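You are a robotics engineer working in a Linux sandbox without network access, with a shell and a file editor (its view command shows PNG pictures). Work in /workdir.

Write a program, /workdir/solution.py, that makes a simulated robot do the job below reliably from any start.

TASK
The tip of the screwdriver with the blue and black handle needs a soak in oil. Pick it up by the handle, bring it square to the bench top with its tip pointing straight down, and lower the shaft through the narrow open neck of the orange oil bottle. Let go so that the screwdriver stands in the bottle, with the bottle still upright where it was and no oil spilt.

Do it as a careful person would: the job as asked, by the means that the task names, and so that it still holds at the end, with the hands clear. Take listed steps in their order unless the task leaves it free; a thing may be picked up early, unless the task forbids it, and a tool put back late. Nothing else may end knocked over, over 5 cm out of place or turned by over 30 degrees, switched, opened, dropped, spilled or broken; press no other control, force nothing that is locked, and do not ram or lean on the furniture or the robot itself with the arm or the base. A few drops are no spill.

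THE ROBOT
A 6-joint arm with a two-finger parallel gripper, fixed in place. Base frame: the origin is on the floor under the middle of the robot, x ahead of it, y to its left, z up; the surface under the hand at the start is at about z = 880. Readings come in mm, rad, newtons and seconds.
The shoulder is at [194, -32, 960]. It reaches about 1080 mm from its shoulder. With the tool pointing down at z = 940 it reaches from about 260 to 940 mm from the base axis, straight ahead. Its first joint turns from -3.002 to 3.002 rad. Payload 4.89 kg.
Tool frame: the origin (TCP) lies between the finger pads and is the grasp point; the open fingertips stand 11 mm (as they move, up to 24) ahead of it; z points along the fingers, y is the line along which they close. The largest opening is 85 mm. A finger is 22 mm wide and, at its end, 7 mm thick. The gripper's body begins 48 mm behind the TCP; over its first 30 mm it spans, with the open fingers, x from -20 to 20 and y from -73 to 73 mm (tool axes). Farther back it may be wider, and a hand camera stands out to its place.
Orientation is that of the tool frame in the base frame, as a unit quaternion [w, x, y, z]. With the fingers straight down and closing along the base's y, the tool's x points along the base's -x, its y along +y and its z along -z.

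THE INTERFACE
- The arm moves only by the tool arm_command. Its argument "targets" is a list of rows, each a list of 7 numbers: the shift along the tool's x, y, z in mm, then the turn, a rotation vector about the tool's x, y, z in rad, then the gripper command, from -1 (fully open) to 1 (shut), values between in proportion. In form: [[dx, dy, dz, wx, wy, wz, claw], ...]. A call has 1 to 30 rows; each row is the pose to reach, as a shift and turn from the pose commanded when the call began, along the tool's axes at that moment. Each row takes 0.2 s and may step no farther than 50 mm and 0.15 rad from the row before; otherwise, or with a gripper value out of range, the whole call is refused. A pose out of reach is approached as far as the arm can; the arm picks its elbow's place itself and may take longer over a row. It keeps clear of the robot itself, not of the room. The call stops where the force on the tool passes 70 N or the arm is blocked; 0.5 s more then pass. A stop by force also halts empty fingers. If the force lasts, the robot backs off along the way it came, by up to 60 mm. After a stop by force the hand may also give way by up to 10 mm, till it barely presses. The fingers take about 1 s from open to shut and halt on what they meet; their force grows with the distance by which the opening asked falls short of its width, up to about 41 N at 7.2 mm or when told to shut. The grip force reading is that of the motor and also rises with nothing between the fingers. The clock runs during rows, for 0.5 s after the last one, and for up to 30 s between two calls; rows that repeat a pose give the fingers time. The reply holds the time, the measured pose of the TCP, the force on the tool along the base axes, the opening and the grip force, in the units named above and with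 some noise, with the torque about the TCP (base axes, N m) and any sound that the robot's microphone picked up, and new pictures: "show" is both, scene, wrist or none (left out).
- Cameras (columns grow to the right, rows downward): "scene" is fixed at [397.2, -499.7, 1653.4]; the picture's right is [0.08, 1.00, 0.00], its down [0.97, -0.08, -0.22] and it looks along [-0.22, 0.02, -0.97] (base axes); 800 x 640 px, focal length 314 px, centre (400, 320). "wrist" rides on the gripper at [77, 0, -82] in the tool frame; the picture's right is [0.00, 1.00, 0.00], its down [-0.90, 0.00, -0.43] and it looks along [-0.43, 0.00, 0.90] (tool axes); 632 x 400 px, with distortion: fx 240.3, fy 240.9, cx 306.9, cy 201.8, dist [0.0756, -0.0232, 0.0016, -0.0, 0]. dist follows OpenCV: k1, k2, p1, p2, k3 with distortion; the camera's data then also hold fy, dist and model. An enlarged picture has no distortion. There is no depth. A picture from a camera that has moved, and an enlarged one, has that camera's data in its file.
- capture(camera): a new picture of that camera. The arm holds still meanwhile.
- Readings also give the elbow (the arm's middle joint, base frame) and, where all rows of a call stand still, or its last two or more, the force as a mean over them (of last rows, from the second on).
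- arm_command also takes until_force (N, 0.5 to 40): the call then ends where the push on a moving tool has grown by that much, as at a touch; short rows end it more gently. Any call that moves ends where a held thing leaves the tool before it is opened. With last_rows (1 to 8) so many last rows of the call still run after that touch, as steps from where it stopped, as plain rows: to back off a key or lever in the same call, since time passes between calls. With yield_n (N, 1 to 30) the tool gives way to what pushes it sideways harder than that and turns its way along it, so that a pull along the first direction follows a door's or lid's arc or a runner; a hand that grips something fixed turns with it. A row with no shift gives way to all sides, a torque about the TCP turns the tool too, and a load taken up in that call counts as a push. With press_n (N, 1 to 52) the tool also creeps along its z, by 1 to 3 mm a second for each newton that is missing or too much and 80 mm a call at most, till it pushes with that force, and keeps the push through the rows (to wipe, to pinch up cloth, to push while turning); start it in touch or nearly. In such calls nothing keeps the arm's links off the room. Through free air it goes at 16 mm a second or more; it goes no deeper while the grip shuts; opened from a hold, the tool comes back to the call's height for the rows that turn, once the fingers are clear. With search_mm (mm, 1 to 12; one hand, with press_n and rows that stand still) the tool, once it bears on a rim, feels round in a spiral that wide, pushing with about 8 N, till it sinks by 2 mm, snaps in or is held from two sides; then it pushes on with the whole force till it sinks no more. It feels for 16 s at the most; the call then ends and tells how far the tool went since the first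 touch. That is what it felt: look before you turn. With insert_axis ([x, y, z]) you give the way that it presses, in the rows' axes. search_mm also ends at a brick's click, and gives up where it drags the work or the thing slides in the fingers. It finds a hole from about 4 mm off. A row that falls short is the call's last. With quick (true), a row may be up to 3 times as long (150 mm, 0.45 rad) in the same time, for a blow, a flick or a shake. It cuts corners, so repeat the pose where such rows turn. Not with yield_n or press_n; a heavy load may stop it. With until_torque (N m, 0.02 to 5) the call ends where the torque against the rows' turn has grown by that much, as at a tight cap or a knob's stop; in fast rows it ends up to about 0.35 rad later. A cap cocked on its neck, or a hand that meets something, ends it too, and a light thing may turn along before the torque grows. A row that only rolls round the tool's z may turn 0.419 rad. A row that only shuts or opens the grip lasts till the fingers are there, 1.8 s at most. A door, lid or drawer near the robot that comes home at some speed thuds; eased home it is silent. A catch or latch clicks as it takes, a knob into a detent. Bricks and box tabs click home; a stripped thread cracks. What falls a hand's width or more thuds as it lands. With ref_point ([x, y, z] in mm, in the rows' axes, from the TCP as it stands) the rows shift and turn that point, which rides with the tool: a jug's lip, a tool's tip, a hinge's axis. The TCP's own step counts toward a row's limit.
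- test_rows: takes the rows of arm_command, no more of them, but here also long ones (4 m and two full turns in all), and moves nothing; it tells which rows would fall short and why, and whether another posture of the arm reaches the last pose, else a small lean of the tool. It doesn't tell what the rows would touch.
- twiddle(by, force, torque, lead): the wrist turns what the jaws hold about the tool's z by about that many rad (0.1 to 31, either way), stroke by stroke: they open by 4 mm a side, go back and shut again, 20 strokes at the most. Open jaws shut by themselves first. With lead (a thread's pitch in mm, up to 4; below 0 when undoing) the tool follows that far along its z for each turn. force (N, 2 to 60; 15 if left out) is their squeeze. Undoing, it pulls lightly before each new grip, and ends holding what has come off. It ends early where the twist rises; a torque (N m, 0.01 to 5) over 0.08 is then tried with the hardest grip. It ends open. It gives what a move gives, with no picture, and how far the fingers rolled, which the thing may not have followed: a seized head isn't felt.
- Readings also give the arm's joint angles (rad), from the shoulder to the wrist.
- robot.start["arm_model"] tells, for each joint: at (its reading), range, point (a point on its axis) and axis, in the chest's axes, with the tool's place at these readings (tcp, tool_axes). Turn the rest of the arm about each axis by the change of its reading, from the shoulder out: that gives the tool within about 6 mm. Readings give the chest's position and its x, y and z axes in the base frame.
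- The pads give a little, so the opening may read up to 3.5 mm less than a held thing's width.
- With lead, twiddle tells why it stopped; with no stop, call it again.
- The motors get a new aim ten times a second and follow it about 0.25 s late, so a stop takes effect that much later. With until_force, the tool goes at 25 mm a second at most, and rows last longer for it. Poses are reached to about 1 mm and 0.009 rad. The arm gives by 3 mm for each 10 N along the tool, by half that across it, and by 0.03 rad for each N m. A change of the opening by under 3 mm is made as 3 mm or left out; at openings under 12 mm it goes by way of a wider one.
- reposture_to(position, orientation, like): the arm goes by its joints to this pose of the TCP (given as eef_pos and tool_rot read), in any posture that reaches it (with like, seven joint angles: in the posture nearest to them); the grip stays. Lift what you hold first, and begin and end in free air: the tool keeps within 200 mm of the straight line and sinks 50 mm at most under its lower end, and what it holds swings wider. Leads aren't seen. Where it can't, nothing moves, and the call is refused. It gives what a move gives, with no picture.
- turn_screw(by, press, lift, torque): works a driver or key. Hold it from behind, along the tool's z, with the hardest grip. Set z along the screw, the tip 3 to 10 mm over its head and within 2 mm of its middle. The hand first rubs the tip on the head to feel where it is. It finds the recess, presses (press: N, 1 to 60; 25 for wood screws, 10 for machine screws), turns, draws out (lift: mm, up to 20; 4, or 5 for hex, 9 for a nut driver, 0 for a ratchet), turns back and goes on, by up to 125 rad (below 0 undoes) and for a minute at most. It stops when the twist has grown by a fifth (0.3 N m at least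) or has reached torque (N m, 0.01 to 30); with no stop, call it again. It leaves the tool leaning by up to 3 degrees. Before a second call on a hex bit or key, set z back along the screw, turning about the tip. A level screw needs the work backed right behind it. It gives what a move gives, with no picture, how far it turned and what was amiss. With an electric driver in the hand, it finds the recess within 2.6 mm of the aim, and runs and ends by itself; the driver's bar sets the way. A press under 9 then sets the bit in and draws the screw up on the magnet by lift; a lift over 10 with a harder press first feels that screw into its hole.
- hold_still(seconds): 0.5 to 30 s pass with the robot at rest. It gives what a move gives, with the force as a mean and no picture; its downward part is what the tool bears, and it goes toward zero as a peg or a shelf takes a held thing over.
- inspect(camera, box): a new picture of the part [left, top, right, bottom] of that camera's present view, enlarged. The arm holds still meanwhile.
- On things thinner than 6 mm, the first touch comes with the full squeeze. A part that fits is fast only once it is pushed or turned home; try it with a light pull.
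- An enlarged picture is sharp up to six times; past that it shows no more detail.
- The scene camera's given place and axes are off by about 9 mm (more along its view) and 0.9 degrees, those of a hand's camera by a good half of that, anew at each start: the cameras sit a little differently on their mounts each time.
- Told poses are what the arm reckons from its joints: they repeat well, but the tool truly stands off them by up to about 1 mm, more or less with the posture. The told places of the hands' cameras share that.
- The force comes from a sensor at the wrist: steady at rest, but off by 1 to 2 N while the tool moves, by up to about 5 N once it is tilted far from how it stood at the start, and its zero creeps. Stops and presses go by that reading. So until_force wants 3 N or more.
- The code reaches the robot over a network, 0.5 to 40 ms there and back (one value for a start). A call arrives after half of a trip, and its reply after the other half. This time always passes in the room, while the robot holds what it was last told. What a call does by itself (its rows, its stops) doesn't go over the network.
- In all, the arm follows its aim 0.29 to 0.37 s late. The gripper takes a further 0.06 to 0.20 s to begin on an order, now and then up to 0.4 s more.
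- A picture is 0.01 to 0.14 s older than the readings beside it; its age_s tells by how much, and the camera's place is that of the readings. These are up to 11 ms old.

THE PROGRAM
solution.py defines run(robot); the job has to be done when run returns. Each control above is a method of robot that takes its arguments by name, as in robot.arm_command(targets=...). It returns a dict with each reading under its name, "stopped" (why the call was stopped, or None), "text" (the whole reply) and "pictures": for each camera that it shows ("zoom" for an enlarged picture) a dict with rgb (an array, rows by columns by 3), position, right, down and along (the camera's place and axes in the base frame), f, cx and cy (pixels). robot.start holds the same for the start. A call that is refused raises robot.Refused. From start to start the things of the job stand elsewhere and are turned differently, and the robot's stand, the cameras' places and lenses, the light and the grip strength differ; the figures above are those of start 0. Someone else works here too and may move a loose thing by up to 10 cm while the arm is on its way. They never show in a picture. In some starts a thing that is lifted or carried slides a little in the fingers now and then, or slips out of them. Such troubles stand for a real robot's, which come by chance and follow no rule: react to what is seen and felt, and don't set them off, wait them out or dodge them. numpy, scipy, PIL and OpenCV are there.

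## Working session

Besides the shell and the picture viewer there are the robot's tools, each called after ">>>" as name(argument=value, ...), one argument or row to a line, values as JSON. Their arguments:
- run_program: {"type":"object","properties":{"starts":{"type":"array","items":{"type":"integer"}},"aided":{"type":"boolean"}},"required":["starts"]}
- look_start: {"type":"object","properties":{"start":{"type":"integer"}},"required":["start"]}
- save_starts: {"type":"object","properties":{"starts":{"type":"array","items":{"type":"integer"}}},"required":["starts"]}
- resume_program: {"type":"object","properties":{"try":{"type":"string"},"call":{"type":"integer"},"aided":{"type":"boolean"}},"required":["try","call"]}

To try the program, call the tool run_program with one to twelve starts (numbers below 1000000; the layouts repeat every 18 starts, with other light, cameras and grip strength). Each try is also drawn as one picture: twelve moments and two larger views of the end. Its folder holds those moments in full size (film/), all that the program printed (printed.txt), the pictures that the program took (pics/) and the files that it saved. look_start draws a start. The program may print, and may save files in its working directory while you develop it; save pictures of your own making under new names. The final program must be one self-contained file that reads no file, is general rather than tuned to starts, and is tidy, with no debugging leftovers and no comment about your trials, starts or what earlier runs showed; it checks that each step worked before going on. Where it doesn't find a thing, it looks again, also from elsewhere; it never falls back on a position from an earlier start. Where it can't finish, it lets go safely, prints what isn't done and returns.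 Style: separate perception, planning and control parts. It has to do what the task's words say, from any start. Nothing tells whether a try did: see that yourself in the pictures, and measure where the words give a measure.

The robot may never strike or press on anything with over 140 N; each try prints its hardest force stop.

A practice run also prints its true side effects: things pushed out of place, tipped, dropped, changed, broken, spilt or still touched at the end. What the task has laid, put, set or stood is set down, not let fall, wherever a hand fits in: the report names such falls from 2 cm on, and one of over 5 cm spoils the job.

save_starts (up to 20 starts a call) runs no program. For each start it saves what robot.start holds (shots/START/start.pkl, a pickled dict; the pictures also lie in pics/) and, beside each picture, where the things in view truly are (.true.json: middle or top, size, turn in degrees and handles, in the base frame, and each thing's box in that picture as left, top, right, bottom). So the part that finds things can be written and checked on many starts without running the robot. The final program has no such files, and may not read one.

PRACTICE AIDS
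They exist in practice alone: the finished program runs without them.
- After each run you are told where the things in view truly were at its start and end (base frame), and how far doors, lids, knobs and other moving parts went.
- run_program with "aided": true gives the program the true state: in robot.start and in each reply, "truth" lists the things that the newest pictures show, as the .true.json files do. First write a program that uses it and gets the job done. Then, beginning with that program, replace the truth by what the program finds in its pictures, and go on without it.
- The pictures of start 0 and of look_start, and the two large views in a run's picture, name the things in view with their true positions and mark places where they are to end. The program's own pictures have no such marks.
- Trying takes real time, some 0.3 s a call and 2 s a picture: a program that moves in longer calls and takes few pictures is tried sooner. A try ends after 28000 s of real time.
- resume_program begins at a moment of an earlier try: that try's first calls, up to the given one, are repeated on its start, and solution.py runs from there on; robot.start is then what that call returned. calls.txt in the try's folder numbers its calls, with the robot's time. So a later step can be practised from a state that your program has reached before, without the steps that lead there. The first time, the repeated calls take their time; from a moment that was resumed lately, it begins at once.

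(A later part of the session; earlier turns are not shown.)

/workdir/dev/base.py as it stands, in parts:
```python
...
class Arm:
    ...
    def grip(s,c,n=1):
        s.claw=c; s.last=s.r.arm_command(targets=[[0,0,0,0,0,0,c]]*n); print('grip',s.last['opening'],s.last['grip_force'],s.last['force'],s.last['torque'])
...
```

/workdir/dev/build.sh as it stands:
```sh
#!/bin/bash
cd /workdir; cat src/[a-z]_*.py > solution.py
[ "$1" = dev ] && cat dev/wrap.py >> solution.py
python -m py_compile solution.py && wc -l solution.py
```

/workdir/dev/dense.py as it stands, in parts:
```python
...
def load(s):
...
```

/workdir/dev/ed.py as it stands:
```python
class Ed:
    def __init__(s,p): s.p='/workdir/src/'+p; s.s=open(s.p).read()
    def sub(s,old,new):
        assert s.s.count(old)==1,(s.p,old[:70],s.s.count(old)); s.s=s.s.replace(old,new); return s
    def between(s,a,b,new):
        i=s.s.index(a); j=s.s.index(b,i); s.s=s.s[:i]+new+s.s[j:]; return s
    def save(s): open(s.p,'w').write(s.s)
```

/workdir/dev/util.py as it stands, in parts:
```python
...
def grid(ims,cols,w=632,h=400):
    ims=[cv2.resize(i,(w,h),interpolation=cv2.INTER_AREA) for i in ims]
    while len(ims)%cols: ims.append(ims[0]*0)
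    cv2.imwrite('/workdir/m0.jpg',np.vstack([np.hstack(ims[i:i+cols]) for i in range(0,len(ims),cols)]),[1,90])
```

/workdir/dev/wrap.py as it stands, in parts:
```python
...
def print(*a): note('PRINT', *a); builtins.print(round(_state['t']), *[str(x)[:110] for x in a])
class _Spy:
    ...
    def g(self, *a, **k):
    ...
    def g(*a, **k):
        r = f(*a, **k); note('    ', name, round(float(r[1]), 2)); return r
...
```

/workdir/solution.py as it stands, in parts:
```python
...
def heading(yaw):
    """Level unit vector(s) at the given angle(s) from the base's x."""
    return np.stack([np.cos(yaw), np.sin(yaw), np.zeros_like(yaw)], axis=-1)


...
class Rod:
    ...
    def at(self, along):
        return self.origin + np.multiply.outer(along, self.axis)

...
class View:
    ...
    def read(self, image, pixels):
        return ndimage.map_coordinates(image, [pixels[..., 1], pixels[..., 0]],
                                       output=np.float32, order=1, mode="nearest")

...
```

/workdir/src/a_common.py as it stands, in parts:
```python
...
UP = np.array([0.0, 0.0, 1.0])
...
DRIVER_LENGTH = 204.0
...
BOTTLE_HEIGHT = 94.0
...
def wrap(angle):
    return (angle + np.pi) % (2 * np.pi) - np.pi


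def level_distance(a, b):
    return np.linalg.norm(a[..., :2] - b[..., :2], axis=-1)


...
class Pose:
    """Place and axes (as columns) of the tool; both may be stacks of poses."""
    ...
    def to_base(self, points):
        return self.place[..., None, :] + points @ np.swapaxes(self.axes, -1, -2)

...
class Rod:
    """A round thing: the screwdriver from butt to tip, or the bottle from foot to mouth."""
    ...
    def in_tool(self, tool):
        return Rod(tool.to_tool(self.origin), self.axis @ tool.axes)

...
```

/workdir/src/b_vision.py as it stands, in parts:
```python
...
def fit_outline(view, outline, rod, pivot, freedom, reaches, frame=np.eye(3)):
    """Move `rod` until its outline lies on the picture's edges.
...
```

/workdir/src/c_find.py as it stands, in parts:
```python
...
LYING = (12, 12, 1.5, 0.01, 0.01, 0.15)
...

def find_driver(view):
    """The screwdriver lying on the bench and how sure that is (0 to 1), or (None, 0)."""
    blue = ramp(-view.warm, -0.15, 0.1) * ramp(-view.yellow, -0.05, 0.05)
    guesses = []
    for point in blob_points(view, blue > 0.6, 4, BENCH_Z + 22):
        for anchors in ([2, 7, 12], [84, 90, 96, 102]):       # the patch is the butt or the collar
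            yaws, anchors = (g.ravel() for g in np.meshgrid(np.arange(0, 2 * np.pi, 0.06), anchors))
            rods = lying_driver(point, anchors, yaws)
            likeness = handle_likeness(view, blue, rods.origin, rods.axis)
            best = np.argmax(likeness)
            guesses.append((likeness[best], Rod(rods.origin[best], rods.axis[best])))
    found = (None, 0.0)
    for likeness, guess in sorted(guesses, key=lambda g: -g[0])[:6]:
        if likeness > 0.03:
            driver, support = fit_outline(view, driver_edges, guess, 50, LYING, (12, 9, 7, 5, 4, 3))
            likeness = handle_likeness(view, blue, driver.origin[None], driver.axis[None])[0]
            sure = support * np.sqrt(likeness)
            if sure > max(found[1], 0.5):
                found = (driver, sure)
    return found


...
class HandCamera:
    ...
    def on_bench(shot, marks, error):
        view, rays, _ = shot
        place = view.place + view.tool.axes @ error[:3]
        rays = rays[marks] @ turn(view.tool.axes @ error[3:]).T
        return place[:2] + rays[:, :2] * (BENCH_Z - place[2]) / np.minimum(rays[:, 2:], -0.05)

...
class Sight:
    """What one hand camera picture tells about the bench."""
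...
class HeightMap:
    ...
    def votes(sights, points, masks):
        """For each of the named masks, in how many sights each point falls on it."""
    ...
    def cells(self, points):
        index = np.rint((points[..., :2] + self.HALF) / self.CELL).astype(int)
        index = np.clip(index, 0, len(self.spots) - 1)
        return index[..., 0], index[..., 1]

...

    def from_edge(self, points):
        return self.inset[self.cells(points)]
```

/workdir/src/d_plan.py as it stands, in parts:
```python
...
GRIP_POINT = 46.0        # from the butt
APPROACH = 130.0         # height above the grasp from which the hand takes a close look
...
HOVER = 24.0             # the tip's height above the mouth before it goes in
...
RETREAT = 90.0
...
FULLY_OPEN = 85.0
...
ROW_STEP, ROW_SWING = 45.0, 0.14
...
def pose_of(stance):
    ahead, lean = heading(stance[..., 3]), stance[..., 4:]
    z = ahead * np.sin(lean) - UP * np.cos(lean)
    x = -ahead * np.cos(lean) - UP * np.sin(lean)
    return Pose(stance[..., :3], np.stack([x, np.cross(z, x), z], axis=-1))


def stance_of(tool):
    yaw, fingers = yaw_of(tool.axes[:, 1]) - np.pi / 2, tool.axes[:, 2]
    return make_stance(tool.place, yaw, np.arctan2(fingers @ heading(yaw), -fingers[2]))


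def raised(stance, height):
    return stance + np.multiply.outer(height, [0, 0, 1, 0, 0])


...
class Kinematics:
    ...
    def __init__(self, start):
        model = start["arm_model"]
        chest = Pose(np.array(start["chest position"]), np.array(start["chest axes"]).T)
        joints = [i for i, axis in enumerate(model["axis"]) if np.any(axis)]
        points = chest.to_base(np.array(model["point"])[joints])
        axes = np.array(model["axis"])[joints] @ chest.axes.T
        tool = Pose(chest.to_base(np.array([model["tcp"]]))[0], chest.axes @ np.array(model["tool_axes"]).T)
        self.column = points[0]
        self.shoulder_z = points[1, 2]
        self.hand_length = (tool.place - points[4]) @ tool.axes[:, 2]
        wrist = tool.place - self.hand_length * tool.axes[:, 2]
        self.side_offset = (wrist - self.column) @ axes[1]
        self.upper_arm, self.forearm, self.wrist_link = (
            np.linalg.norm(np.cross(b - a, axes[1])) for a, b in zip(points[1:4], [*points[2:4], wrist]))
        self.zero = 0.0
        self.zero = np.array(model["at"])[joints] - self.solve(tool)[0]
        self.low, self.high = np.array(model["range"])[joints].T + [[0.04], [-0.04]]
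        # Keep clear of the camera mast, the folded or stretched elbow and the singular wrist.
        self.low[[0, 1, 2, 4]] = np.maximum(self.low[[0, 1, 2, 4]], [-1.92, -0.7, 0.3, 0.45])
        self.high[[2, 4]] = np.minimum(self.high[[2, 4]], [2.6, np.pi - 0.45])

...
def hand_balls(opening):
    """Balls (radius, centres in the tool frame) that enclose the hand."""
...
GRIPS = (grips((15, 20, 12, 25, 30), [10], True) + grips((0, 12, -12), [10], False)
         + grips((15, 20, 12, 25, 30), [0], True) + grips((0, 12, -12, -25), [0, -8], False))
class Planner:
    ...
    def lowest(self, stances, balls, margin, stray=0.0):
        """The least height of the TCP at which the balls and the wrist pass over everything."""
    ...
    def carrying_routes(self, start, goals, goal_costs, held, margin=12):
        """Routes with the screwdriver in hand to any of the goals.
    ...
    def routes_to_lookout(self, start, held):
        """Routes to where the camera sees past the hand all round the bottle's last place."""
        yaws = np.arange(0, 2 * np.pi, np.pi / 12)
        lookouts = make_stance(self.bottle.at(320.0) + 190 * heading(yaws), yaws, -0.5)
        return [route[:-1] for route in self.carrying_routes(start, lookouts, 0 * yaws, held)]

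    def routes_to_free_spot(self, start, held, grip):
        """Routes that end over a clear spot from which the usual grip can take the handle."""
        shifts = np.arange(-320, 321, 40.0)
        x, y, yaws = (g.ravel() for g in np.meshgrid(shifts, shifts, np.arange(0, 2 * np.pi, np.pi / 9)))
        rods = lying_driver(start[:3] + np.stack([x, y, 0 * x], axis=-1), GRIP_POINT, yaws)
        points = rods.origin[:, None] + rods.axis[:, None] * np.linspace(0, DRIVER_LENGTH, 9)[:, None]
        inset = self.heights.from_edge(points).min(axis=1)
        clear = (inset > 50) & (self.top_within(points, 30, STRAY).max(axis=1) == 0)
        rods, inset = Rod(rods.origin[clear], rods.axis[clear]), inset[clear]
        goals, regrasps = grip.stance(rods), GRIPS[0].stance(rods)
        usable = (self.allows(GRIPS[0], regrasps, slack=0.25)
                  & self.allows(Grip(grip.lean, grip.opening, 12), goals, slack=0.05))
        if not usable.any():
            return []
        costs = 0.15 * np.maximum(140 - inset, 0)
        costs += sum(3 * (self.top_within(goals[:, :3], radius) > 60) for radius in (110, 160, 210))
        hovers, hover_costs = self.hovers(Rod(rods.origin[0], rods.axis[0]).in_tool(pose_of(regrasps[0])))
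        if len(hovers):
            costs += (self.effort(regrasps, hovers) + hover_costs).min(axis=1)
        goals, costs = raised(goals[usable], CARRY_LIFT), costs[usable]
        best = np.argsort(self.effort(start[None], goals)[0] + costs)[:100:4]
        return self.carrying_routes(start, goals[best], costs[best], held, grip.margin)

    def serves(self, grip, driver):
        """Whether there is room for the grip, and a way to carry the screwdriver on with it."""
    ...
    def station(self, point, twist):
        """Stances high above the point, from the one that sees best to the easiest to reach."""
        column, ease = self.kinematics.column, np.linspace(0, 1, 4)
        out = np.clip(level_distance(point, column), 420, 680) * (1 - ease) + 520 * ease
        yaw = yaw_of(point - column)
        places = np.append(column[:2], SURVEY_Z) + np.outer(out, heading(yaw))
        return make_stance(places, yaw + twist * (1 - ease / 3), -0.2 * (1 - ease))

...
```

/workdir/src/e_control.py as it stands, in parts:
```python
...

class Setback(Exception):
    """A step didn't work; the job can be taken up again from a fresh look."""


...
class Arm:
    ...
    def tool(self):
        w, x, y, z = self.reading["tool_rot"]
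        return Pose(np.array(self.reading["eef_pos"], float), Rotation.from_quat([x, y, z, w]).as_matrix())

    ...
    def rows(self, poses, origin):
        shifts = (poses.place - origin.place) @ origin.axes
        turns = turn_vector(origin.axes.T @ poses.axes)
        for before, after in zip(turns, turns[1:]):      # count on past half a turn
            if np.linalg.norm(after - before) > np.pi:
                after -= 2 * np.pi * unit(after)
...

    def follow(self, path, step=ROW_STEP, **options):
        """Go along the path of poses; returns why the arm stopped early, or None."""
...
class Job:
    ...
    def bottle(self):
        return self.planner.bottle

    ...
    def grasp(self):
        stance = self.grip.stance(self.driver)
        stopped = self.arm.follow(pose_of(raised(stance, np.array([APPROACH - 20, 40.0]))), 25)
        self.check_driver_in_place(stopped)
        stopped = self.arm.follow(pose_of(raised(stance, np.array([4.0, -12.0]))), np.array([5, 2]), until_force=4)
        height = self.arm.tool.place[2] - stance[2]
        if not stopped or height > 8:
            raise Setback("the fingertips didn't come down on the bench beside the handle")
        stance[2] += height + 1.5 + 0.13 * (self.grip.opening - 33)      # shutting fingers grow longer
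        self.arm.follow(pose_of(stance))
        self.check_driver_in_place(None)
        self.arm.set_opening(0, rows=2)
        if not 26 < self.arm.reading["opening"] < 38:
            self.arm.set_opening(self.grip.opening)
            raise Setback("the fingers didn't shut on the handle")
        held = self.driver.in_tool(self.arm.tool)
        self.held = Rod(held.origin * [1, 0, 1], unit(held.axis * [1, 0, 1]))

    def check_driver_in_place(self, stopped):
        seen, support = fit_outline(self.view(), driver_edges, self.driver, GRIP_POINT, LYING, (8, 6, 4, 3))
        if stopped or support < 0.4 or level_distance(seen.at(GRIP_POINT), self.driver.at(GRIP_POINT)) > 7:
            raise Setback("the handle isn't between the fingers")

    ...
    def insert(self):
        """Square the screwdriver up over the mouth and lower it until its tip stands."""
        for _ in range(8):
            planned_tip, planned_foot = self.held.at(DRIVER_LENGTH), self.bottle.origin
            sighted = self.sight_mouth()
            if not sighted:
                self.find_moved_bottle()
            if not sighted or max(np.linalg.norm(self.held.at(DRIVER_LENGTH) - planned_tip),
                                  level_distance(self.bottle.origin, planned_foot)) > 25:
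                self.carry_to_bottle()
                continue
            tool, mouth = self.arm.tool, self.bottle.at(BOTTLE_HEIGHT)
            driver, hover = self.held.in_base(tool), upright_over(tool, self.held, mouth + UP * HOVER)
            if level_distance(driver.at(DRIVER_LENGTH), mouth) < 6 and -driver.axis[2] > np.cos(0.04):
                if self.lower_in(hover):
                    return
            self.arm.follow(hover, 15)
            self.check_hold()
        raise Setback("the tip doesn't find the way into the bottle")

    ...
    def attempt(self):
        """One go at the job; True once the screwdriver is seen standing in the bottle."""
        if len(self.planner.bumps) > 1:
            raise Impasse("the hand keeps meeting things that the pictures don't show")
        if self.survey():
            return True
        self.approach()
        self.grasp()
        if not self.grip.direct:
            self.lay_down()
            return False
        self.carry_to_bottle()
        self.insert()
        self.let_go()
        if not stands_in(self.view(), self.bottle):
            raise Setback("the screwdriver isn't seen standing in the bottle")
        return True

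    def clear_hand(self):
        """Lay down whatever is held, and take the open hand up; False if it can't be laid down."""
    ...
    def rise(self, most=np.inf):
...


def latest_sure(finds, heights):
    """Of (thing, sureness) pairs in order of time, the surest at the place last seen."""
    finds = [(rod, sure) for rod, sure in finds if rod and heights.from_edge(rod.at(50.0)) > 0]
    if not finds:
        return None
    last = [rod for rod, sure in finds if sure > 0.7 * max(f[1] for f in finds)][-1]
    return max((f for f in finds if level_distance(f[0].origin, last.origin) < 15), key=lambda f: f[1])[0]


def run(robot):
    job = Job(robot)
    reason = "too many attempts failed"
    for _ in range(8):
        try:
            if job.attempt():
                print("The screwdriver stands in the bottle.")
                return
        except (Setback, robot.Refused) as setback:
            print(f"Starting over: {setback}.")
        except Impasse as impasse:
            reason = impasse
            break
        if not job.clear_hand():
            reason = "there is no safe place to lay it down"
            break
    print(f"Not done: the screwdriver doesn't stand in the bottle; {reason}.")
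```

View /workdir/m0.jpg

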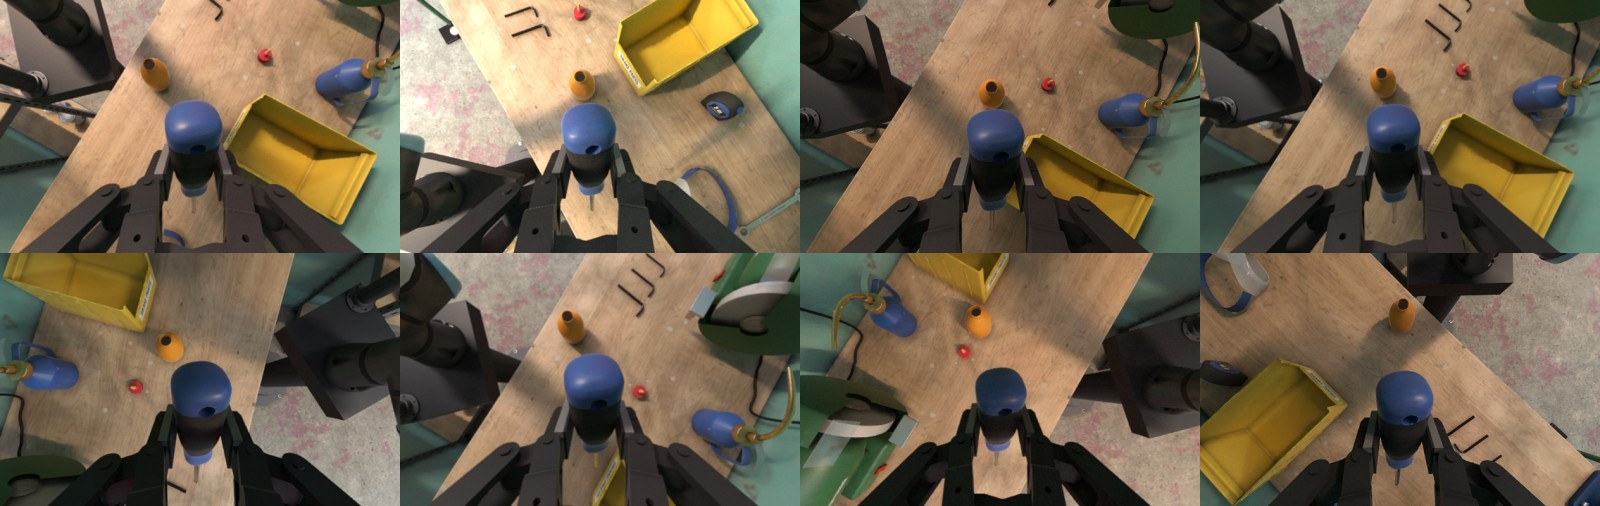

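```bash
cd /workdir && cat > dev/land.py <<'E'
import pickle,sys,glob,numpy as np
np.set_printoptions(precision=0,suppress=True)
for d in sorted(glob.glob('runs/01[4-9]_*')+glob.glob('runs/02*')):
    try: st,log=pickle.load(open(d+'/trace.pkl','rb'))
    except Exception as e: continue
    for i,(name,kw,r) in enumerate(log):
        if name=='arm_command' and 'left the tool' in (r['stopped'] or ''):
            row=r['stopped'].split(':')[0].split()[-1]
            t=[t for n,k,q in log[i+1:i+30] if isinstance(q,dict) for t in q.get('truth') or [] if t['name']=='cross screwdriver']
            p=np.array(r['eef_pos'])
            if t:
                h=np.array(t[-1]['handles'][0]); print(d[5:],row,'/',len(kw['targets']),p,'land',h,'dist',round(np.linalg.norm((h-p)[:2])),'v',round((h[0]-h[1])/2**.5))
E
python dev/land.py
```

```text
016_start16 6 / 15 [ 377. -528. 1009.] land [ 336. -529.  895.] dist 41 v 612
016_start16 6 / 14 [ 386. -470. 1037.] land [ 355. -471.  896.] dist 31 v 584
016_start5 5 / 5 [ 215. -542.  929.] land [ 119. -545.  895.] dist 96 v 470
018_start15 7 / 17 [ 303. -482. 1014.] land [ 227. -463.  897.] dist 79 v 488
018_start15 7 / 15 [ 366. -433. 1028.] land [ 285. -434.  895.] dist 81 v 508
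018_start2 8 / 12 [ 484. -194.  926.] land [ 477. -222.  896.] dist 29 v 494
019_start14 4 / 4 [ 230. -502.  929.] land [ 119. -461.  895.] dist 118 v 410
019_start5 5 / 16 [ 192. -485.  992.] land [  89. -537.  895.] dist 115 v 443
019_start5 9 / 15 [ 371. -414. 1057.] land [ 288. -459.  895.] dist 95 v 528
019_start7 7 / 13 [ 392. -358. 1043.] land [ 329. -466.  895.] dist 125 v 562
019_start7 5 / 13 [ 385. -406. 1010.] land [ 330. -437.  895.] dist 63 v 542
020_start36 10 / 18 [ 362. -406. 1035.] land [ 383. -446.  895.] dist 45 v 586
020_start36 5 / 14 [ 389. -406. 1016.] land [ 369. -438.  895.] dist 38 v 571
020_start41 10 / 16 [ 381. -404. 1069.] land [ 439. -457.  895.] dist 79 v 634
020_start44 12 / 30 [ 381. -274.  932.] land [ 359. -276.  897.] dist 22 v 449
020_start44 8 / 21 [ 484. -164.  972.] land [ 459. -201.  895.] dist 45 v 467
021_start51 4 / 4 [ 264. -476.  929.] land [ 155. -402.  895.] dist 132 v 394
021_start56 5 / 12 [ 473. -272.  933.] land [ 482. -257.  895.] dist 17 v 523
021_start56 5 / 30 [ 541. -258. 1012.] land [ 296. -249.  895.] dist 246 v 385
022_start54 11 / 19 [ 403. -413. 1041.] land [ 420. -450.  895.] dist 41 v 615
022_start54 5 / 9 [ 387. -450.  947.] land [ 427. -303.  895.] dist 152 v 516
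022_start60 4 / 13 [ 511. -162.  994.] land [ 448. -201.  895.] dist 74 v 459
022_start60 4 / 13 [ 532. -228.  998.] land [ 452. -198.  895.] dist 86 v 460
```

```bash
cd /workdir && cat > /tmp/e2.py <<'E'
import sys; sys.path.insert(0,'dev')
from ed import Ed
p=Ed('d_plan.py')
p.sub('self.bottle.at(320.0) + 190 * heading(yaws)','self.bottle.at(340.0) + 225 * heading(yaws)')
p.save()
c=Ed('e_control.py')
c.sub('''            raise Setback("the screwdriver isn't seen standing in the bottle")
        return True
''','''            raise Setback("the screwdriver isn't seen standing in the bottle")
        self.rise(RETREAT)
        return True
''')
c.sub('for _ in range(8):\n        try:','for _ in range(ATTEMPTS):\n        try:')
c.sub('''class Setback(Exception):''','''ATTEMPTS = 12


class Setback(Exception):''')
c.save()
E
python /tmp/e2.py; bash dev/build.sh; python -m pyflakes solution.py 2>&1 | head; python -m pycodestyle --max-line-length=110 solution.py 2>&1 | head -30; awk 'length>105{print FNR": "length}' solution.py | xargs; python - <<'E'
import re,ast
s=open('/workdir/solution.py').read()
t=ast.parse(s)
names=set()
for n in ast.walk(t):
    if isinstance(n,(ast.FunctionDef,ast.ClassDef)): names.add(n.name)
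    if isinstance(n,ast.Name) and isinstance(n.ctx,ast.Store): names.add(n.id)
    if isinstance(n,ast.Attribute) and isinstance(n.ctx,ast.Store): names.add(n.attr)
    if isinstance(n,ast.arg): names.add(n.arg)
for n in sorted(names):
    if len(re.findall(r'\b'+n+r'\b',s))<2: print('once:',n)
E
grep -n -B3 "^# =====" solution.py | grep -v "=====" | head -40
```

```text
1479 solution.py
python3.13: No module named pyflakes
python3.13: No module named pycodestyle
248: 106 778: 108 829: 106 912: 108 986: 109 989: 108 1019: 106 1052: 111 1057: 113 1109: 107 1151: 111 1199: 110 1223: 108 1259: 110 1304: 115 1319: 108 1320: 107 1327: 106 1356: 106 1460: 106
once: __add__
once: run
14-from scipy.spatial.distance import cdist
15-from scipy.spatial.transform import Rotation, Slerp
16-
18-# Shapes and geometry
--
116-    return Rod(butt, axis)
117-
118-
120-# Perception: cameras and outline fitting
--
422-    return rod, support
423-
424-
426-# Perception: finding the screwdriver and the bottle
--
557-    return support > 0.5 and upright > 0.4 and level_distance(seen.origin, bottle.origin) < 25
558-
559-
561-# Perception: the hand camera itself, and what stands on the bench
--
719-        return self.inset[self.cells(points)]
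720-
721-
--
724-#
725-# A stance is [x, y, z, yaw, lean]: the fingers close level, across the heading `yaw`, and
726-# lean from straight down toward that heading; the hand camera is on the side behind.
--
1082-    return Pose(held.in_base(tool).at(DRIVER_LENGTH) - axes @ held.at(DRIVER_LENGTH), axes)
1083-
1084-
1086-# Control
```

```bash
cd /workdir && awk 'length>104{print FILENAME":"FNR": "$0}' src/*.py
```

```text
src/b_vision.py:130:         red, yellow, light = (cv2.GaussianBlur(m, (0, 0), 1) for m in (self.red, self.yellow, self.light))
src/c_find.py:185:             gaps = [self.on_bench(a, i, error) - self.on_bench(b, j, error) for a, b, i, j in self.pairs]
src/c_find.py:235:         blocked = self.votes(sights, self.spots[known][:, None] + np.outer(levels, UP), ["free"])[0] == 0
src/d_plan.py:57:         tool = Pose(chest.to_base(np.array([model["tcp"]]))[0], chest.axes @ np.array(model["tool_axes"]).T)
src/d_plan.py:64:             np.linalg.norm(np.cross(b - a, axes[1])) for a, b in zip(points[1:4], [*points[2:4], wrist]))
src/d_plan.py:81:         reach, rise = np.sum((knuckle - self.column) * ahead, axis=-1), knuckle[..., 2] - self.shoulder_z
src/d_plan.py:108:     return [(17, held.at(np.arange(12.0, 100, 20))), (4, held.at(np.linspace(110, DRIVER_LENGTH - 4, 7)))]
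src/d_plan.py:191:         return cdist(before, after, "chebyshev") / ROW_SWING + cdist(starts[:, :2], goals[:, :2]) / ROW_STEP
src/d_plan.py:265:         hovers[:, :3] = self.bottle.at(BOTTLE_HEIGHT + HOVER) - pose_of(hovers).axes @ held.at(DRIVER_LENGTH)
src/d_plan.py:268:         roomy, tight = ((self.lowest(stances, hand_balls(FULLY_OPEN), margin) - stances[..., 2]).max(axis=0)
src/d_plan.py:285:         x, y, yaws = (g.ravel() for g in np.meshgrid(shifts, shifts, np.arange(0, 2 * np.pi, np.pi / 9)))
src/d_plan.py:298:         hovers, hover_costs = self.hovers(Rod(rods.origin[0], rods.axis[0]).in_tool(pose_of(regrasps[0])))
src/d_plan.py:331:         spread = side * across * max(0, (130 if driver and bottle else 220) - abs((last - first) @ across) / 2)
src/d_plan.py:336:         return [self.station(point, side * twist) for point, twist in zip(points - 40 * outward, (0.8, 0, -0.8))]
src/e_control.py:25:         return Pose(np.array(self.reading["eef_pos"], float), Rotation.from_quat([x, y, z, w]).as_matrix())
src/e_control.py:67:         return not self.robot.test_rows(targets=self.rows(pose_of(stances), self.tool)).get("would fall short")
src/e_control.py:115:         self.sights += [Sight(view, driver, bottle) for view, ((driver, _), (bottle, _)) in zip(views, finds)]
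src/e_control.py:139:         while not (self.driver and self.bottle and any(self.planner.serves(g, self.driver) for g in GRIPS)):
src/e_control.py:175:             gaps = np.linalg.norm(route[:, :3] - here[:3], axis=1) + 200 * np.abs(wrap(route[:, 3] - here[3]))
src/e_control.py:220:         stopped = self.arm.follow(pose_of(raised(stance, np.array([4.0, -12.0]))), np.array([5, 2]), until_force=4)
src/e_control.py:235:         seen, support = fit_outline(self.view(), driver_edges, self.driver, GRIP_POINT, LYING, (8, 6, 4, 3))
src/e_control.py:236:         if stopped or support < 0.4 or level_distance(seen.at(GRIP_POINT), self.driver.at(GRIP_POINT)) > 7:
src/e_control.py:243:         routes += self.planner.carrying_routes(here, home[None], np.zeros(1), self.held, self.grip.margin)
src/e_control.py:259:         self.go(self.first_in_reach(self.planner.routes_to_lookout(stance_of(self.arm.tool), self.held)))
src/e_control.py:272:         view = self.view(np.array([expected.at(-25.0), expected.at(DRIVER_LENGTH), self.bottle.at(60.0)]))
src/e_control.py:376:     return max((f for f in finds if level_distance(f[0].origin, last.origin) < 15), key=lambda f: f[1])[0]
```

```bash
cd /workdir && cat > /tmp/e3.py <<'E'
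import sys; sys.path.insert(0,'dev')
from ed import Ed
b=Ed('b_vision.py')
b.sub('''        red, yellow, light = (cv2.GaussianBlur(m, (0, 0), 1) for m in (self.red, self.yellow, self.light))
''','''        red, yellow, light = (cv2.GaussianBlur(image, (0, 0), 1)
                              for image in (self.red, self.yellow, self.light))
''').save()
f=Ed('c_find.py')
f.sub('''            gaps = [self.on_bench(a, i, error) - self.on_bench(b, j, error) for a, b, i, j in self.pairs]
''','''            gaps = [self.on_bench(a, i, error) - self.on_bench(b, j, error)
                    for a, b, i, j in self.pairs]
''')
f.sub('''        blocked = self.votes(sights, self.spots[known][:, None] + np.outer(levels, UP), ["free"])[0] == 0
''','''        air = self.spots[known][:, None] + np.outer(levels, UP)
        blocked = self.votes(sights, air, ["free"])[0] == 0
''')
f.sub('''    def from_edge(self, points):
        return self.inset[self.cells(points)]
''','''    def from_edge(self, points):
        """How far inside the bench's outline each point is."""
        return self.inset[self.cells(points)]


def latest_sure(finds, heights):
    """Of (thing, sureness) pairs in order of time, the surest at the place last seen."""
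    finds = [(rod, sure) for rod, sure in finds if rod and heights.from_edge(rod.at(50.0)) > 0]
    if not finds:
        return None
    surest = max(sure for _, sure in finds)
    last = [rod for rod, sure in finds if sure > 0.7 * surest][-1]
    there = [(rod, sure) for rod, sure in finds if level_distance(rod.origin, last.origin) < 15]
    return max(there, key=lambda find: find[1])[0]
''').save()
p=Ed('d_plan.py')
p.sub('''        tool = Pose(chest.to_base(np.array([model["tcp"]]))[0], chest.axes @ np.array(model["tool_axes"]).T)
''','''        tool = Pose(chest.to_base(np.array([model["tcp"]]))[0],
                    chest.axes @ np.array(model["tool_axes"]).T)
''')
p.sub('''        self.upper_arm, self.forearm, self.wrist_link = (
            np.linalg.norm(np.cross(b - a, axes[1])) for a, b in zip(points[1:4], [*points[2:4], wrist]))
''','''        links = np.cross(np.diff([*points[1:4], wrist], axis=0), axes[1])
        self.upper_arm, self.forearm, self.wrist_link = np.linalg.norm(links, axis=1)
''')
p.sub('''        reach, rise = np.sum((knuckle - self.column) * ahead, axis=-1), knuckle[..., 2] - self.shoulder_z
''','''        reach = np.sum((knuckle - self.column) * ahead, axis=-1)
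        rise = knuckle[..., 2] - self.shoulder_z
''')
p.sub('''    return [(17, held.at(np.arange(12.0, 100, 20))), (4, held.at(np.linspace(110, DRIVER_LENGTH - 4, 7)))]
''','''    handle, shaft = np.arange(12.0, 100, 20), np.linspace(110, DRIVER_LENGTH - 4, 7)
    return [(17, held.at(handle)), (4, held.at(shaft))]
''')
p.sub('''        return cdist(before, after, "chebyshev") / ROW_SWING + cdist(starts[:, :2], goals[:, :2]) / ROW_STEP
''','''        swings, distances = cdist(before, after, "chebyshev"), cdist(starts[:, :2], goals[:, :2])
        return swings / ROW_SWING + distances / ROW_STEP
''')
p.sub('''        hovers[:, :3] = self.bottle.at(BOTTLE_HEIGHT + HOVER) - pose_of(hovers).axes @ held.at(DRIVER_LENGTH)
''','''        to_tip = pose_of(hovers).axes @ held.at(DRIVER_LENGTH)
        hovers[:, :3] = self.bottle.at(BOTTLE_HEIGHT + HOVER) - to_tip
''')
p.sub('''        roomy, tight = ((self.lowest(stances, hand_balls(FULLY_OPEN), margin) - stances[..., 2]).max(axis=0)
                        for margin in (25, 4))
''','''        lows = [self.lowest(stances, hand_balls(FULLY_OPEN), margin) for margin in (25, 4)]
        roomy, tight = (lows - stances[..., 2]).max(axis=1)
''')
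p.sub('''        shifts = np.arange(-320, 321, 40.0)
        x, y, yaws = (g.ravel() for g in np.meshgrid(shifts, shifts, np.arange(0, 2 * np.pi, np.pi / 9)))
''','''        shifts, yaws = np.arange(-320, 321, 40.0), np.arange(0, 2 * np.pi, np.pi / 9)
        x, y, yaws = (grid.ravel() for grid in np.meshgrid(shifts, shifts, yaws))
''')
p.sub('''        hovers, hover_costs = self.hovers(Rod(rods.origin[0], rods.axis[0]).in_tool(pose_of(regrasps[0])))
''','''        held_next = Rod(rods.origin[0], rods.axis[0]).in_tool(pose_of(regrasps[0]))
        hovers, hover_costs = self.hovers(held_next)
''')
p.sub('''        spread = side * across * max(0, (130 if driver and bottle else 220) - abs((last - first) @ across) / 2)
''','''        least_width = 260 if driver and bottle else 440
        spread = side * across * max(0, least_width - abs((last - first) @ across)) / 2
''')
p.sub('''        return [self.station(point, side * twist) for point, twist in zip(points - 40 * outward, (0.8, 0, -0.8))]
''','''        return [self.station(point, side * twist)
                for point, twist in zip(points - 40 * outward, (0.8, 0, -0.8))]
''').save()
c=Ed('e_control.py')
c.sub('''        return Pose(np.array(self.reading["eef_pos"], float), Rotation.from_quat([x, y, z, w]).as_matrix())
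''','''        axes = Rotation.from_quat([x, y, z, w]).as_matrix()
        return Pose(np.array(self.reading["eef_pos"], float), axes)

    @property
    def stance(self):
        return stance_of(self.tool)
''')
c.s=c.s.replace('stance_of(self.arm.tool)','self.arm.stance')
c.sub('''        return not self.robot.test_rows(targets=self.rows(pose_of(stances), self.tool)).get("would fall short")
''','''        verdict = self.robot.test_rows(targets=self.rows(pose_of(stances), self.tool))
        return not verdict.get("would fall short")
''')
c.sub('''        self.sights += [Sight(view, driver, bottle) for view, ((driver, _), (bottle, _)) in zip(views, finds)]
''','''        self.sights += [Sight(view, driver, bottle)
                        for view, ((driver, _), (bottle, _)) in zip(views, finds)]
''')
c.sub('''        while not (self.driver and self.bottle and any(self.planner.serves(g, self.driver) for g in GRIPS)):
''','''        while not (self.driver and self.bottle
                   and any(self.planner.serves(grip, self.driver) for grip in GRIPS)):
''')
c.sub('''            gaps = np.linalg.norm(route[:, :3] - here[:3], axis=1) + 200 * np.abs(wrap(route[:, 3] - here[3]))
            self.arm.follow(pose_of(route[np.argmin(gaps)::-1]), 20)
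''','''            offs = route - here
            nearest = np.argmin(np.linalg.norm(offs[:, :3], axis=1) + 200 * np.abs(wrap(offs[:, 3])))
            self.arm.follow(pose_of(route[nearest::-1]), 20)
''')
c.sub('''        stopped = self.arm.follow(pose_of(raised(stance, np.array([4.0, -12.0]))), np.array([5, 2]), until_force=4)
        height = self.arm.tool.place[2] - stance[2]
        if not stopped or height > 8:''','''        descent = pose_of(raised(stance, np.array([4.0, -12.0])))
        touched = self.arm.follow(descent, np.array([5, 2]), until_force=4)
        height = self.arm.tool.place[2] - stance[2]
        if not touched or height > 8:''')
c.sub('''        seen, support = fit_outline(self.view(), driver_edges, self.driver, GRIP_POINT, LYING, (8, 6, 4, 3))
        if stopped or support < 0.4 or level_distance(seen.at(GRIP_POINT), self.driver.at(GRIP_POINT)) > 7:
''','''        seen, support = fit_lying_driver(self.view(), self.driver, (8, 6, 4, 3))
        if support < 0.4 or level_distance(seen.at(GRIP_POINT), self.driver.at(GRIP_POINT)) > 7:
''')
c.sub('def check_driver_in_place(self, stopped):','def check_driver_in_place(self):')
c.sub('''        stopped = self.arm.follow(pose_of(raised(stance, np.array([APPROACH - 20, 40.0]))), 25)
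        self.check_driver_in_place(stopped)
''','''        if self.arm.follow(pose_of(raised(stance, np.array([APPROACH - 20, 40.0]))), 25):
            self.planner.bumps.append(self.arm.stance)
            raise Setback("the hand met something on its way down")
        self.check_driver_in_place()
''')
c.sub('self.check_driver_in_place(None)','self.check_driver_in_place()')
c.sub('''        routes += self.planner.carrying_routes(here, home[None], np.zeros(1), self.held, self.grip.margin)
''','''        routes += self.planner.carrying_routes(
            here, home[None], np.zeros(1), self.held, self.grip.margin)
''')
c.sub('''        view = self.view(np.array([expected.at(-25.0), expected.at(DRIVER_LENGTH), self.bottle.at(60.0)]))
''','''        view = self.view(np.vstack([expected.at([-25.0, DRIVER_LENGTH]), self.bottle.at(60.0)]))
''')
c.between('def latest_sure(','def run(robot)','')
c.save()
f=Ed('c_find.py')
f.sub('''            driver, support = fit_outline(view, driver_edges, guess, 50, LYING, (12, 9, 7, 5, 4, 3))
''','''            driver, support = fit_lying_driver(view, guess, (12, 9, 7, 5, 4, 3))
''')
f.sub('''def find_driver(view):''','''def fit_lying_driver(view, expected, reaches):
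    return fit_outline(view, driver_edges, expected, 50, LYING, reaches)


def find_driver(view):''').save()
E
python /tmp/e3.py; bash dev/build.sh dev;  awk 'length>104{print FILENAME":"FNR": "$0}' src/*.py; sed -n '/^class Job/,$p' src/e_control.py | sed -n 1,100p >/dev/null; grep -n '"lay_down\|stands_in_bottle' dev/wrap.py | head -2
```

```text
1566 solution.py
38:        if name in ('lower_in', 'stands_in_bottle'): note(' ', name, r)
```

>>> run_program(
  starts=[62,63,64,65,66,67,68,69],
  aided=true,
)

```text
start 62: the program ran to its end; ended at 61 s after 49 calls; force stops 0; side effects: none; picture: runs/023_start62/film.png
truly, at the start (base frame, mm): cross screwdriver middle [304.0, -385.0, 895.0], turned 26.0 degrees; oil bottle middle [734.0, -155.0, 927.0], turned 134.0 degrees; nozzle cap middle [651.0, -268.0, 899.0], turned -45.0 degrees; 6 mm hex key middle [685.0, -19.0, 883.0], turned 125.0 degrees; 5 mm hex key middle [732.0, 20.0, 883.0], turned 125.0 degrees; oil can middle [804.0, -365.0, 973.0], turned -105.0 degrees
truly, at the end (base frame, mm): cross screwdriver middle [736.0, -144.0, 985.0], turned -139.0 degrees; oil bottle middle [734.0, -155.0, 927.0], turned 134.0 degrees; 6 mm hex key middle [685.0, -19.0, 883.0], turned 125.0 degrees; 5 mm hex key middle [732.0, 20.0, 883.0], turned 125.0 degrees; 4 mm hex key middle [780.0, 59.0, 882.0], turned 125.0 degrees; bench grinder wheels middle [974.0, -82.0, 1005.0], turned to 0.0 degrees (shut 0.0, open 180.0); nozzle cap middle [651.0, -268.0, 899.0], turned -45.0 degrees; bench grinder switch middle [920.0, -29.0, 908.0], turned to -7.0 degrees (shut -7.0, open 7.0); bench grinder plug middle [925.0, -401.0, 1080.0], turned -135.0 degrees; oil can middle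 [804.0, -365.0, 973.0], turned -105.0 degrees; bench grinder cord middle [944.0, -322.0, 919.0]; vice jaw middle [779.0, 310.0, 950.0], slid to -0.0 (shut 0.0, open 80.0)
truly, parts that move: bench grinder wheels turns from 0 (shut) to 180 (open) degrees: 0 at the start, 0 to 0 on the way, 0 at the end; bench grinder switch turns from -7 (shut) to 7 (open) degrees: -7 at the start, -7 to -7 on the way, -7 at the end; vice jaw slides from 0 (shut) to 80 (open) mm: -0 at the start, -0 to -0 on the way, -0 at the end
60 The screwdriver stands in the bottle.

start 63: the program ran to its end; ended at 191 s after 158 calls; force stops 0; side effects: none; picture: runs/023_start63/film.png
truly, at the start (base frame, mm): cross screwdriver middle [172.0, -500.0, 895.0], turned 84.0 degrees; oil bottle middle [500.0, -228.0, 927.0], turned -12.0 degrees
truly, at the end (base frame, mm): cross screwdriver middle [507.0, -222.0, 986.0], turned 151.0 degrees; oil bottle middle [500.0, -228.0, 927.0], turned -12.0 degrees; 6 mm hex key middle [702.0, -73.0, 883.0], turned 125.0 degrees; nozzle cap middle [651.0, -339.0, 899.0], turned -45.0 degrees; 5 mm hex key middle [749.0, -34.0, 883.0], turned 125.0 degrees
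86 Starting over: the screwdriver slipped out of the fingers.
128 Starting over: the screwdriver slipped out of the fingers.
191 The screwdriver stands in the bottle.

start 64: the program ran to its end; ended at 153 s after 124 calls; force stops 0; side effects: none; picture: runs/023_start64/film.png
truly, at the start (base frame, mm): cross screwdriver middle [318.0, -426.0, 895.0], turned 76.0 degrees; oil bottle middle [634.0, -140.0, 927.0], turned -117.0 degrees; safety goggles middle [224.0, -761.0, 917.0], turned -135.0 degrees
truly, at the end (base frame, mm): cross screwdriver middle [644.0, -133.0, 986.0], turned -102.0 degrees; oil bottle middle [634.0, -140.0, 927.0], turned -117.0 degrees; 6 mm hex key middle [716.0, -59.0, 883.0], turned 125.0 degrees; 5 mm hex key middle [763.0, -20.0, 883.0], turned 125.0 degrees; 4 mm hex key middle [810.0, 19.0, 882.0], turned 125.0 degrees; nozzle cap middle [651.0, -339.0, 899.0], turned -45.0 degrees; vice jaw middle [779.0, 240.0, 950.0], slid to -0.0 (shut 0.0, open 80.0); bench grinder switch middle [920.0, -100.0, 908.0], turned to -7.0 degrees (shut -7.0, open 7.0); bench grinder wheels middle [974.0, -153.0, 1005.0], turned to 0.0 degrees (shut 0.0, open 180.0)
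truly, parts that move: bench grinder wheels turns from 0 (shut) to 180 (open) degrees: 0 at the start, 0 to 0 on the way, 0 at the end; bench grinder switch turns from -7 (shut) to 7 (open) degrees: -7 at the start, -7 to -7 on the way, -7 at the end; vice screw bar turns from 0 (shut) to 200 (open) degrees: -0 at the start, -0 to -0 on the way, -0 at the end; vice jaw slides from 0 (shut) to 80 (open) mm: -0 at the start, -0 to -0 on the way, -0 at the end
44 Starting over: the screwdriver slipped out of the fingers.
153 The screwdriver stands in the bottle.

start 65: the program ran to its end; ended at 96 s after 85 calls; force stops 0; side effects: none; picture: runs/023_start65/film.png
truly, at the start (base frame, mm): cross screwdriver middle [159.0, -377.0, 895.0], turned -123.0 degrees; oil bottle middle [442.0, -307.0, 927.0], turned -21.0 degrees; safety goggles middle [189.0, -726.0, 917.0], turned -135.0 degrees; spares bin middle [557.0, -556.0, 942.0], turned -135.0 degrees
truly, at the end (base frame, mm): cross screwdriver middle [434.0, -305.0, 986.0], turned -65.0 degrees; oil bottle middle [442.0, -307.0, 927.0], turned -21.0 degrees; spares bin middle [557.0, -556.0, 942.0], turned -135.0 degrees; nozzle cap middle [615.0, -304.0, 899.0], turned -45.0 degrees; oil can middle [769.0, -400.0, 973.0], turned -105.0 degrees
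96 The screwdriver stands in the bottle.

start 66: the program ran to its end; ended at 113 s after 89 calls; force stops 0; side effects: none; picture: runs/023_start66/film.png
truly, at the start (base frame, mm): cross screwdriver middle [49.0, -564.0, 895.0], turned 109.0 degrees; oil bottle middle [368.0, -249.0, 927.0], turned -106.0 degrees
truly, at the end (base frame, mm): cross screwdriver middle [359.0, -245.0, 986.0], turned -79.0 degrees; oil bottle middle [368.0, -249.0, 927.0], turned -106.0 degrees; nozzle cap middle [615.0, -304.0, 899.0], turned -45.0 degrees; 6 mm hex key middle [580.0, -195.0, 883.0], turned 125.0 degrees; spares bin middle [557.0, -556.0, 942.0], turned -135.0 degrees
113 The screwdriver stands in the bottle.

start 67: the program ran to its end; ended at 53 s after 46 calls; force stops 0; side effects: none; picture: runs/023_start67/film.png
truly, at the start (base frame, mm): cross screwdriver middle [226.0, -435.0, 895.0], turned 145.0 degrees; oil bottle middle [412.0, -196.0, 927.0], turned 165.0 degrees; nozzle cap middle [651.0, -339.0, 899.0], turned -45.0 degrees; 6 mm hex key middle [650.0, -125.0, 883.0], turned 125.0 degrees; spares bin middle [592.0, -592.0, 942.0], turned -135.0 degrees
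truly, at the end (base frame, mm): cross screwdriver middle [404.0, -194.0, 986.0], turned -84.0 degrees; oil bottle middle [412.0, -196.0, 927.0], turned 165.0 degrees; nozzle cap middle [651.0, -339.0, 899.0], turned -45.0 degrees
53 The screwdriver stands in the bottle.

start 68: the program ran to its end; ended at 56 s after 54 calls; force stops 0; side effects: none; picture: runs/023_start68/film.png
truly, at the start (base frame, mm): cross screwdriver middle [165.0, -483.0, 895.0], turned -22.0 degrees; oil bottle middle [315.0, -289.0, 927.0], turned 19.0 degrees; safety goggles middle [189.0, -726.0, 917.0], turned -135.0 degrees
truly, at the end (base frame, mm): cross screwdriver middle [322.0, -295.0, 986.0], turned 71.0 degrees; oil bottle middle [315.0, -289.0, 927.0], turned 19.0 degrees; spares bin middle [556.0, -556.0, 942.0], turned -135.0 degrees
56 The screwdriver stands in the bottle.

start 69: the program ran to its end; ended at 102 s after 97 calls; force stops 0; side effects: none; picture: runs/023_start69/film.png
truly, at the start (base frame, mm): cross screwdriver middle [195.0, -428.0, 895.0], turned -30.0 degrees; oil bottle middle [443.0, -273.0, 927.0], turned 118.0 degrees; nozzle cap middle [615.0, -304.0, 899.0], turned -45.0 degrees; spares bin middle [557.0, -556.0, 942.0], turned -135.0 degrees
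truly, at the end (base frame, mm): cross screwdriver middle [447.0, -284.0, 986.0], turned 61.0 degrees; oil bottle middle [443.0, -273.0, 927.0], turned 118.0 degrees; nozzle cap middle [615.0, -304.0, 899.0], turned -45.0 degrees; oil can middle [769.0, -400.0, 973.0], turned -105.0 degrees; spares bin middle [557.0, -556.0, 942.0], turned -135.0 degrees; bench grinder plug middle [890.0, -437.0, 1080.0], turned -135.0 degrees; 6 mm hex key middle [675.0, -29.0, 883.0], turned 125.0 degrees; bench grinder cord middle [909.0, -358.0, 919.0]; 5 mm hex key middle [722.0, 11.0, 883.0], turned 125.0 degrees
102 The screwdriver stands in the bottle.
```

```bash
cd /workdir && bash dev/build.sh && grep -nE "truth|open\(|pickle|note\(" solution.py; tail -25 solution.py
```

```text
1510 solution.py
            except (Setback, self.arm.robot.Refused):
                self.rise(60)
        return False

    def rise(self, most=np.inf):
        self.arm.shift(UP * min(most, self.planner.headroom(self.arm.stance)))


def run(robot):
    job = Job(robot)
    reason = "too many attempts failed"
    for _ in range(ATTEMPTS):
        try:
            if job.attempt():
                print("The screwdriver stands in the bottle.")
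                return
        except (Setback, robot.Refused) as setback:
            print(f"Starting over: {setback}.")
        except Impasse as impasse:
            reason = impasse
            break
        if not job.clear_hand():
            reason = "there is no safe place to lay it down"
            break
    print(f"Not done: the screwdriver doesn't stand in the bottle; {reason}.")
```

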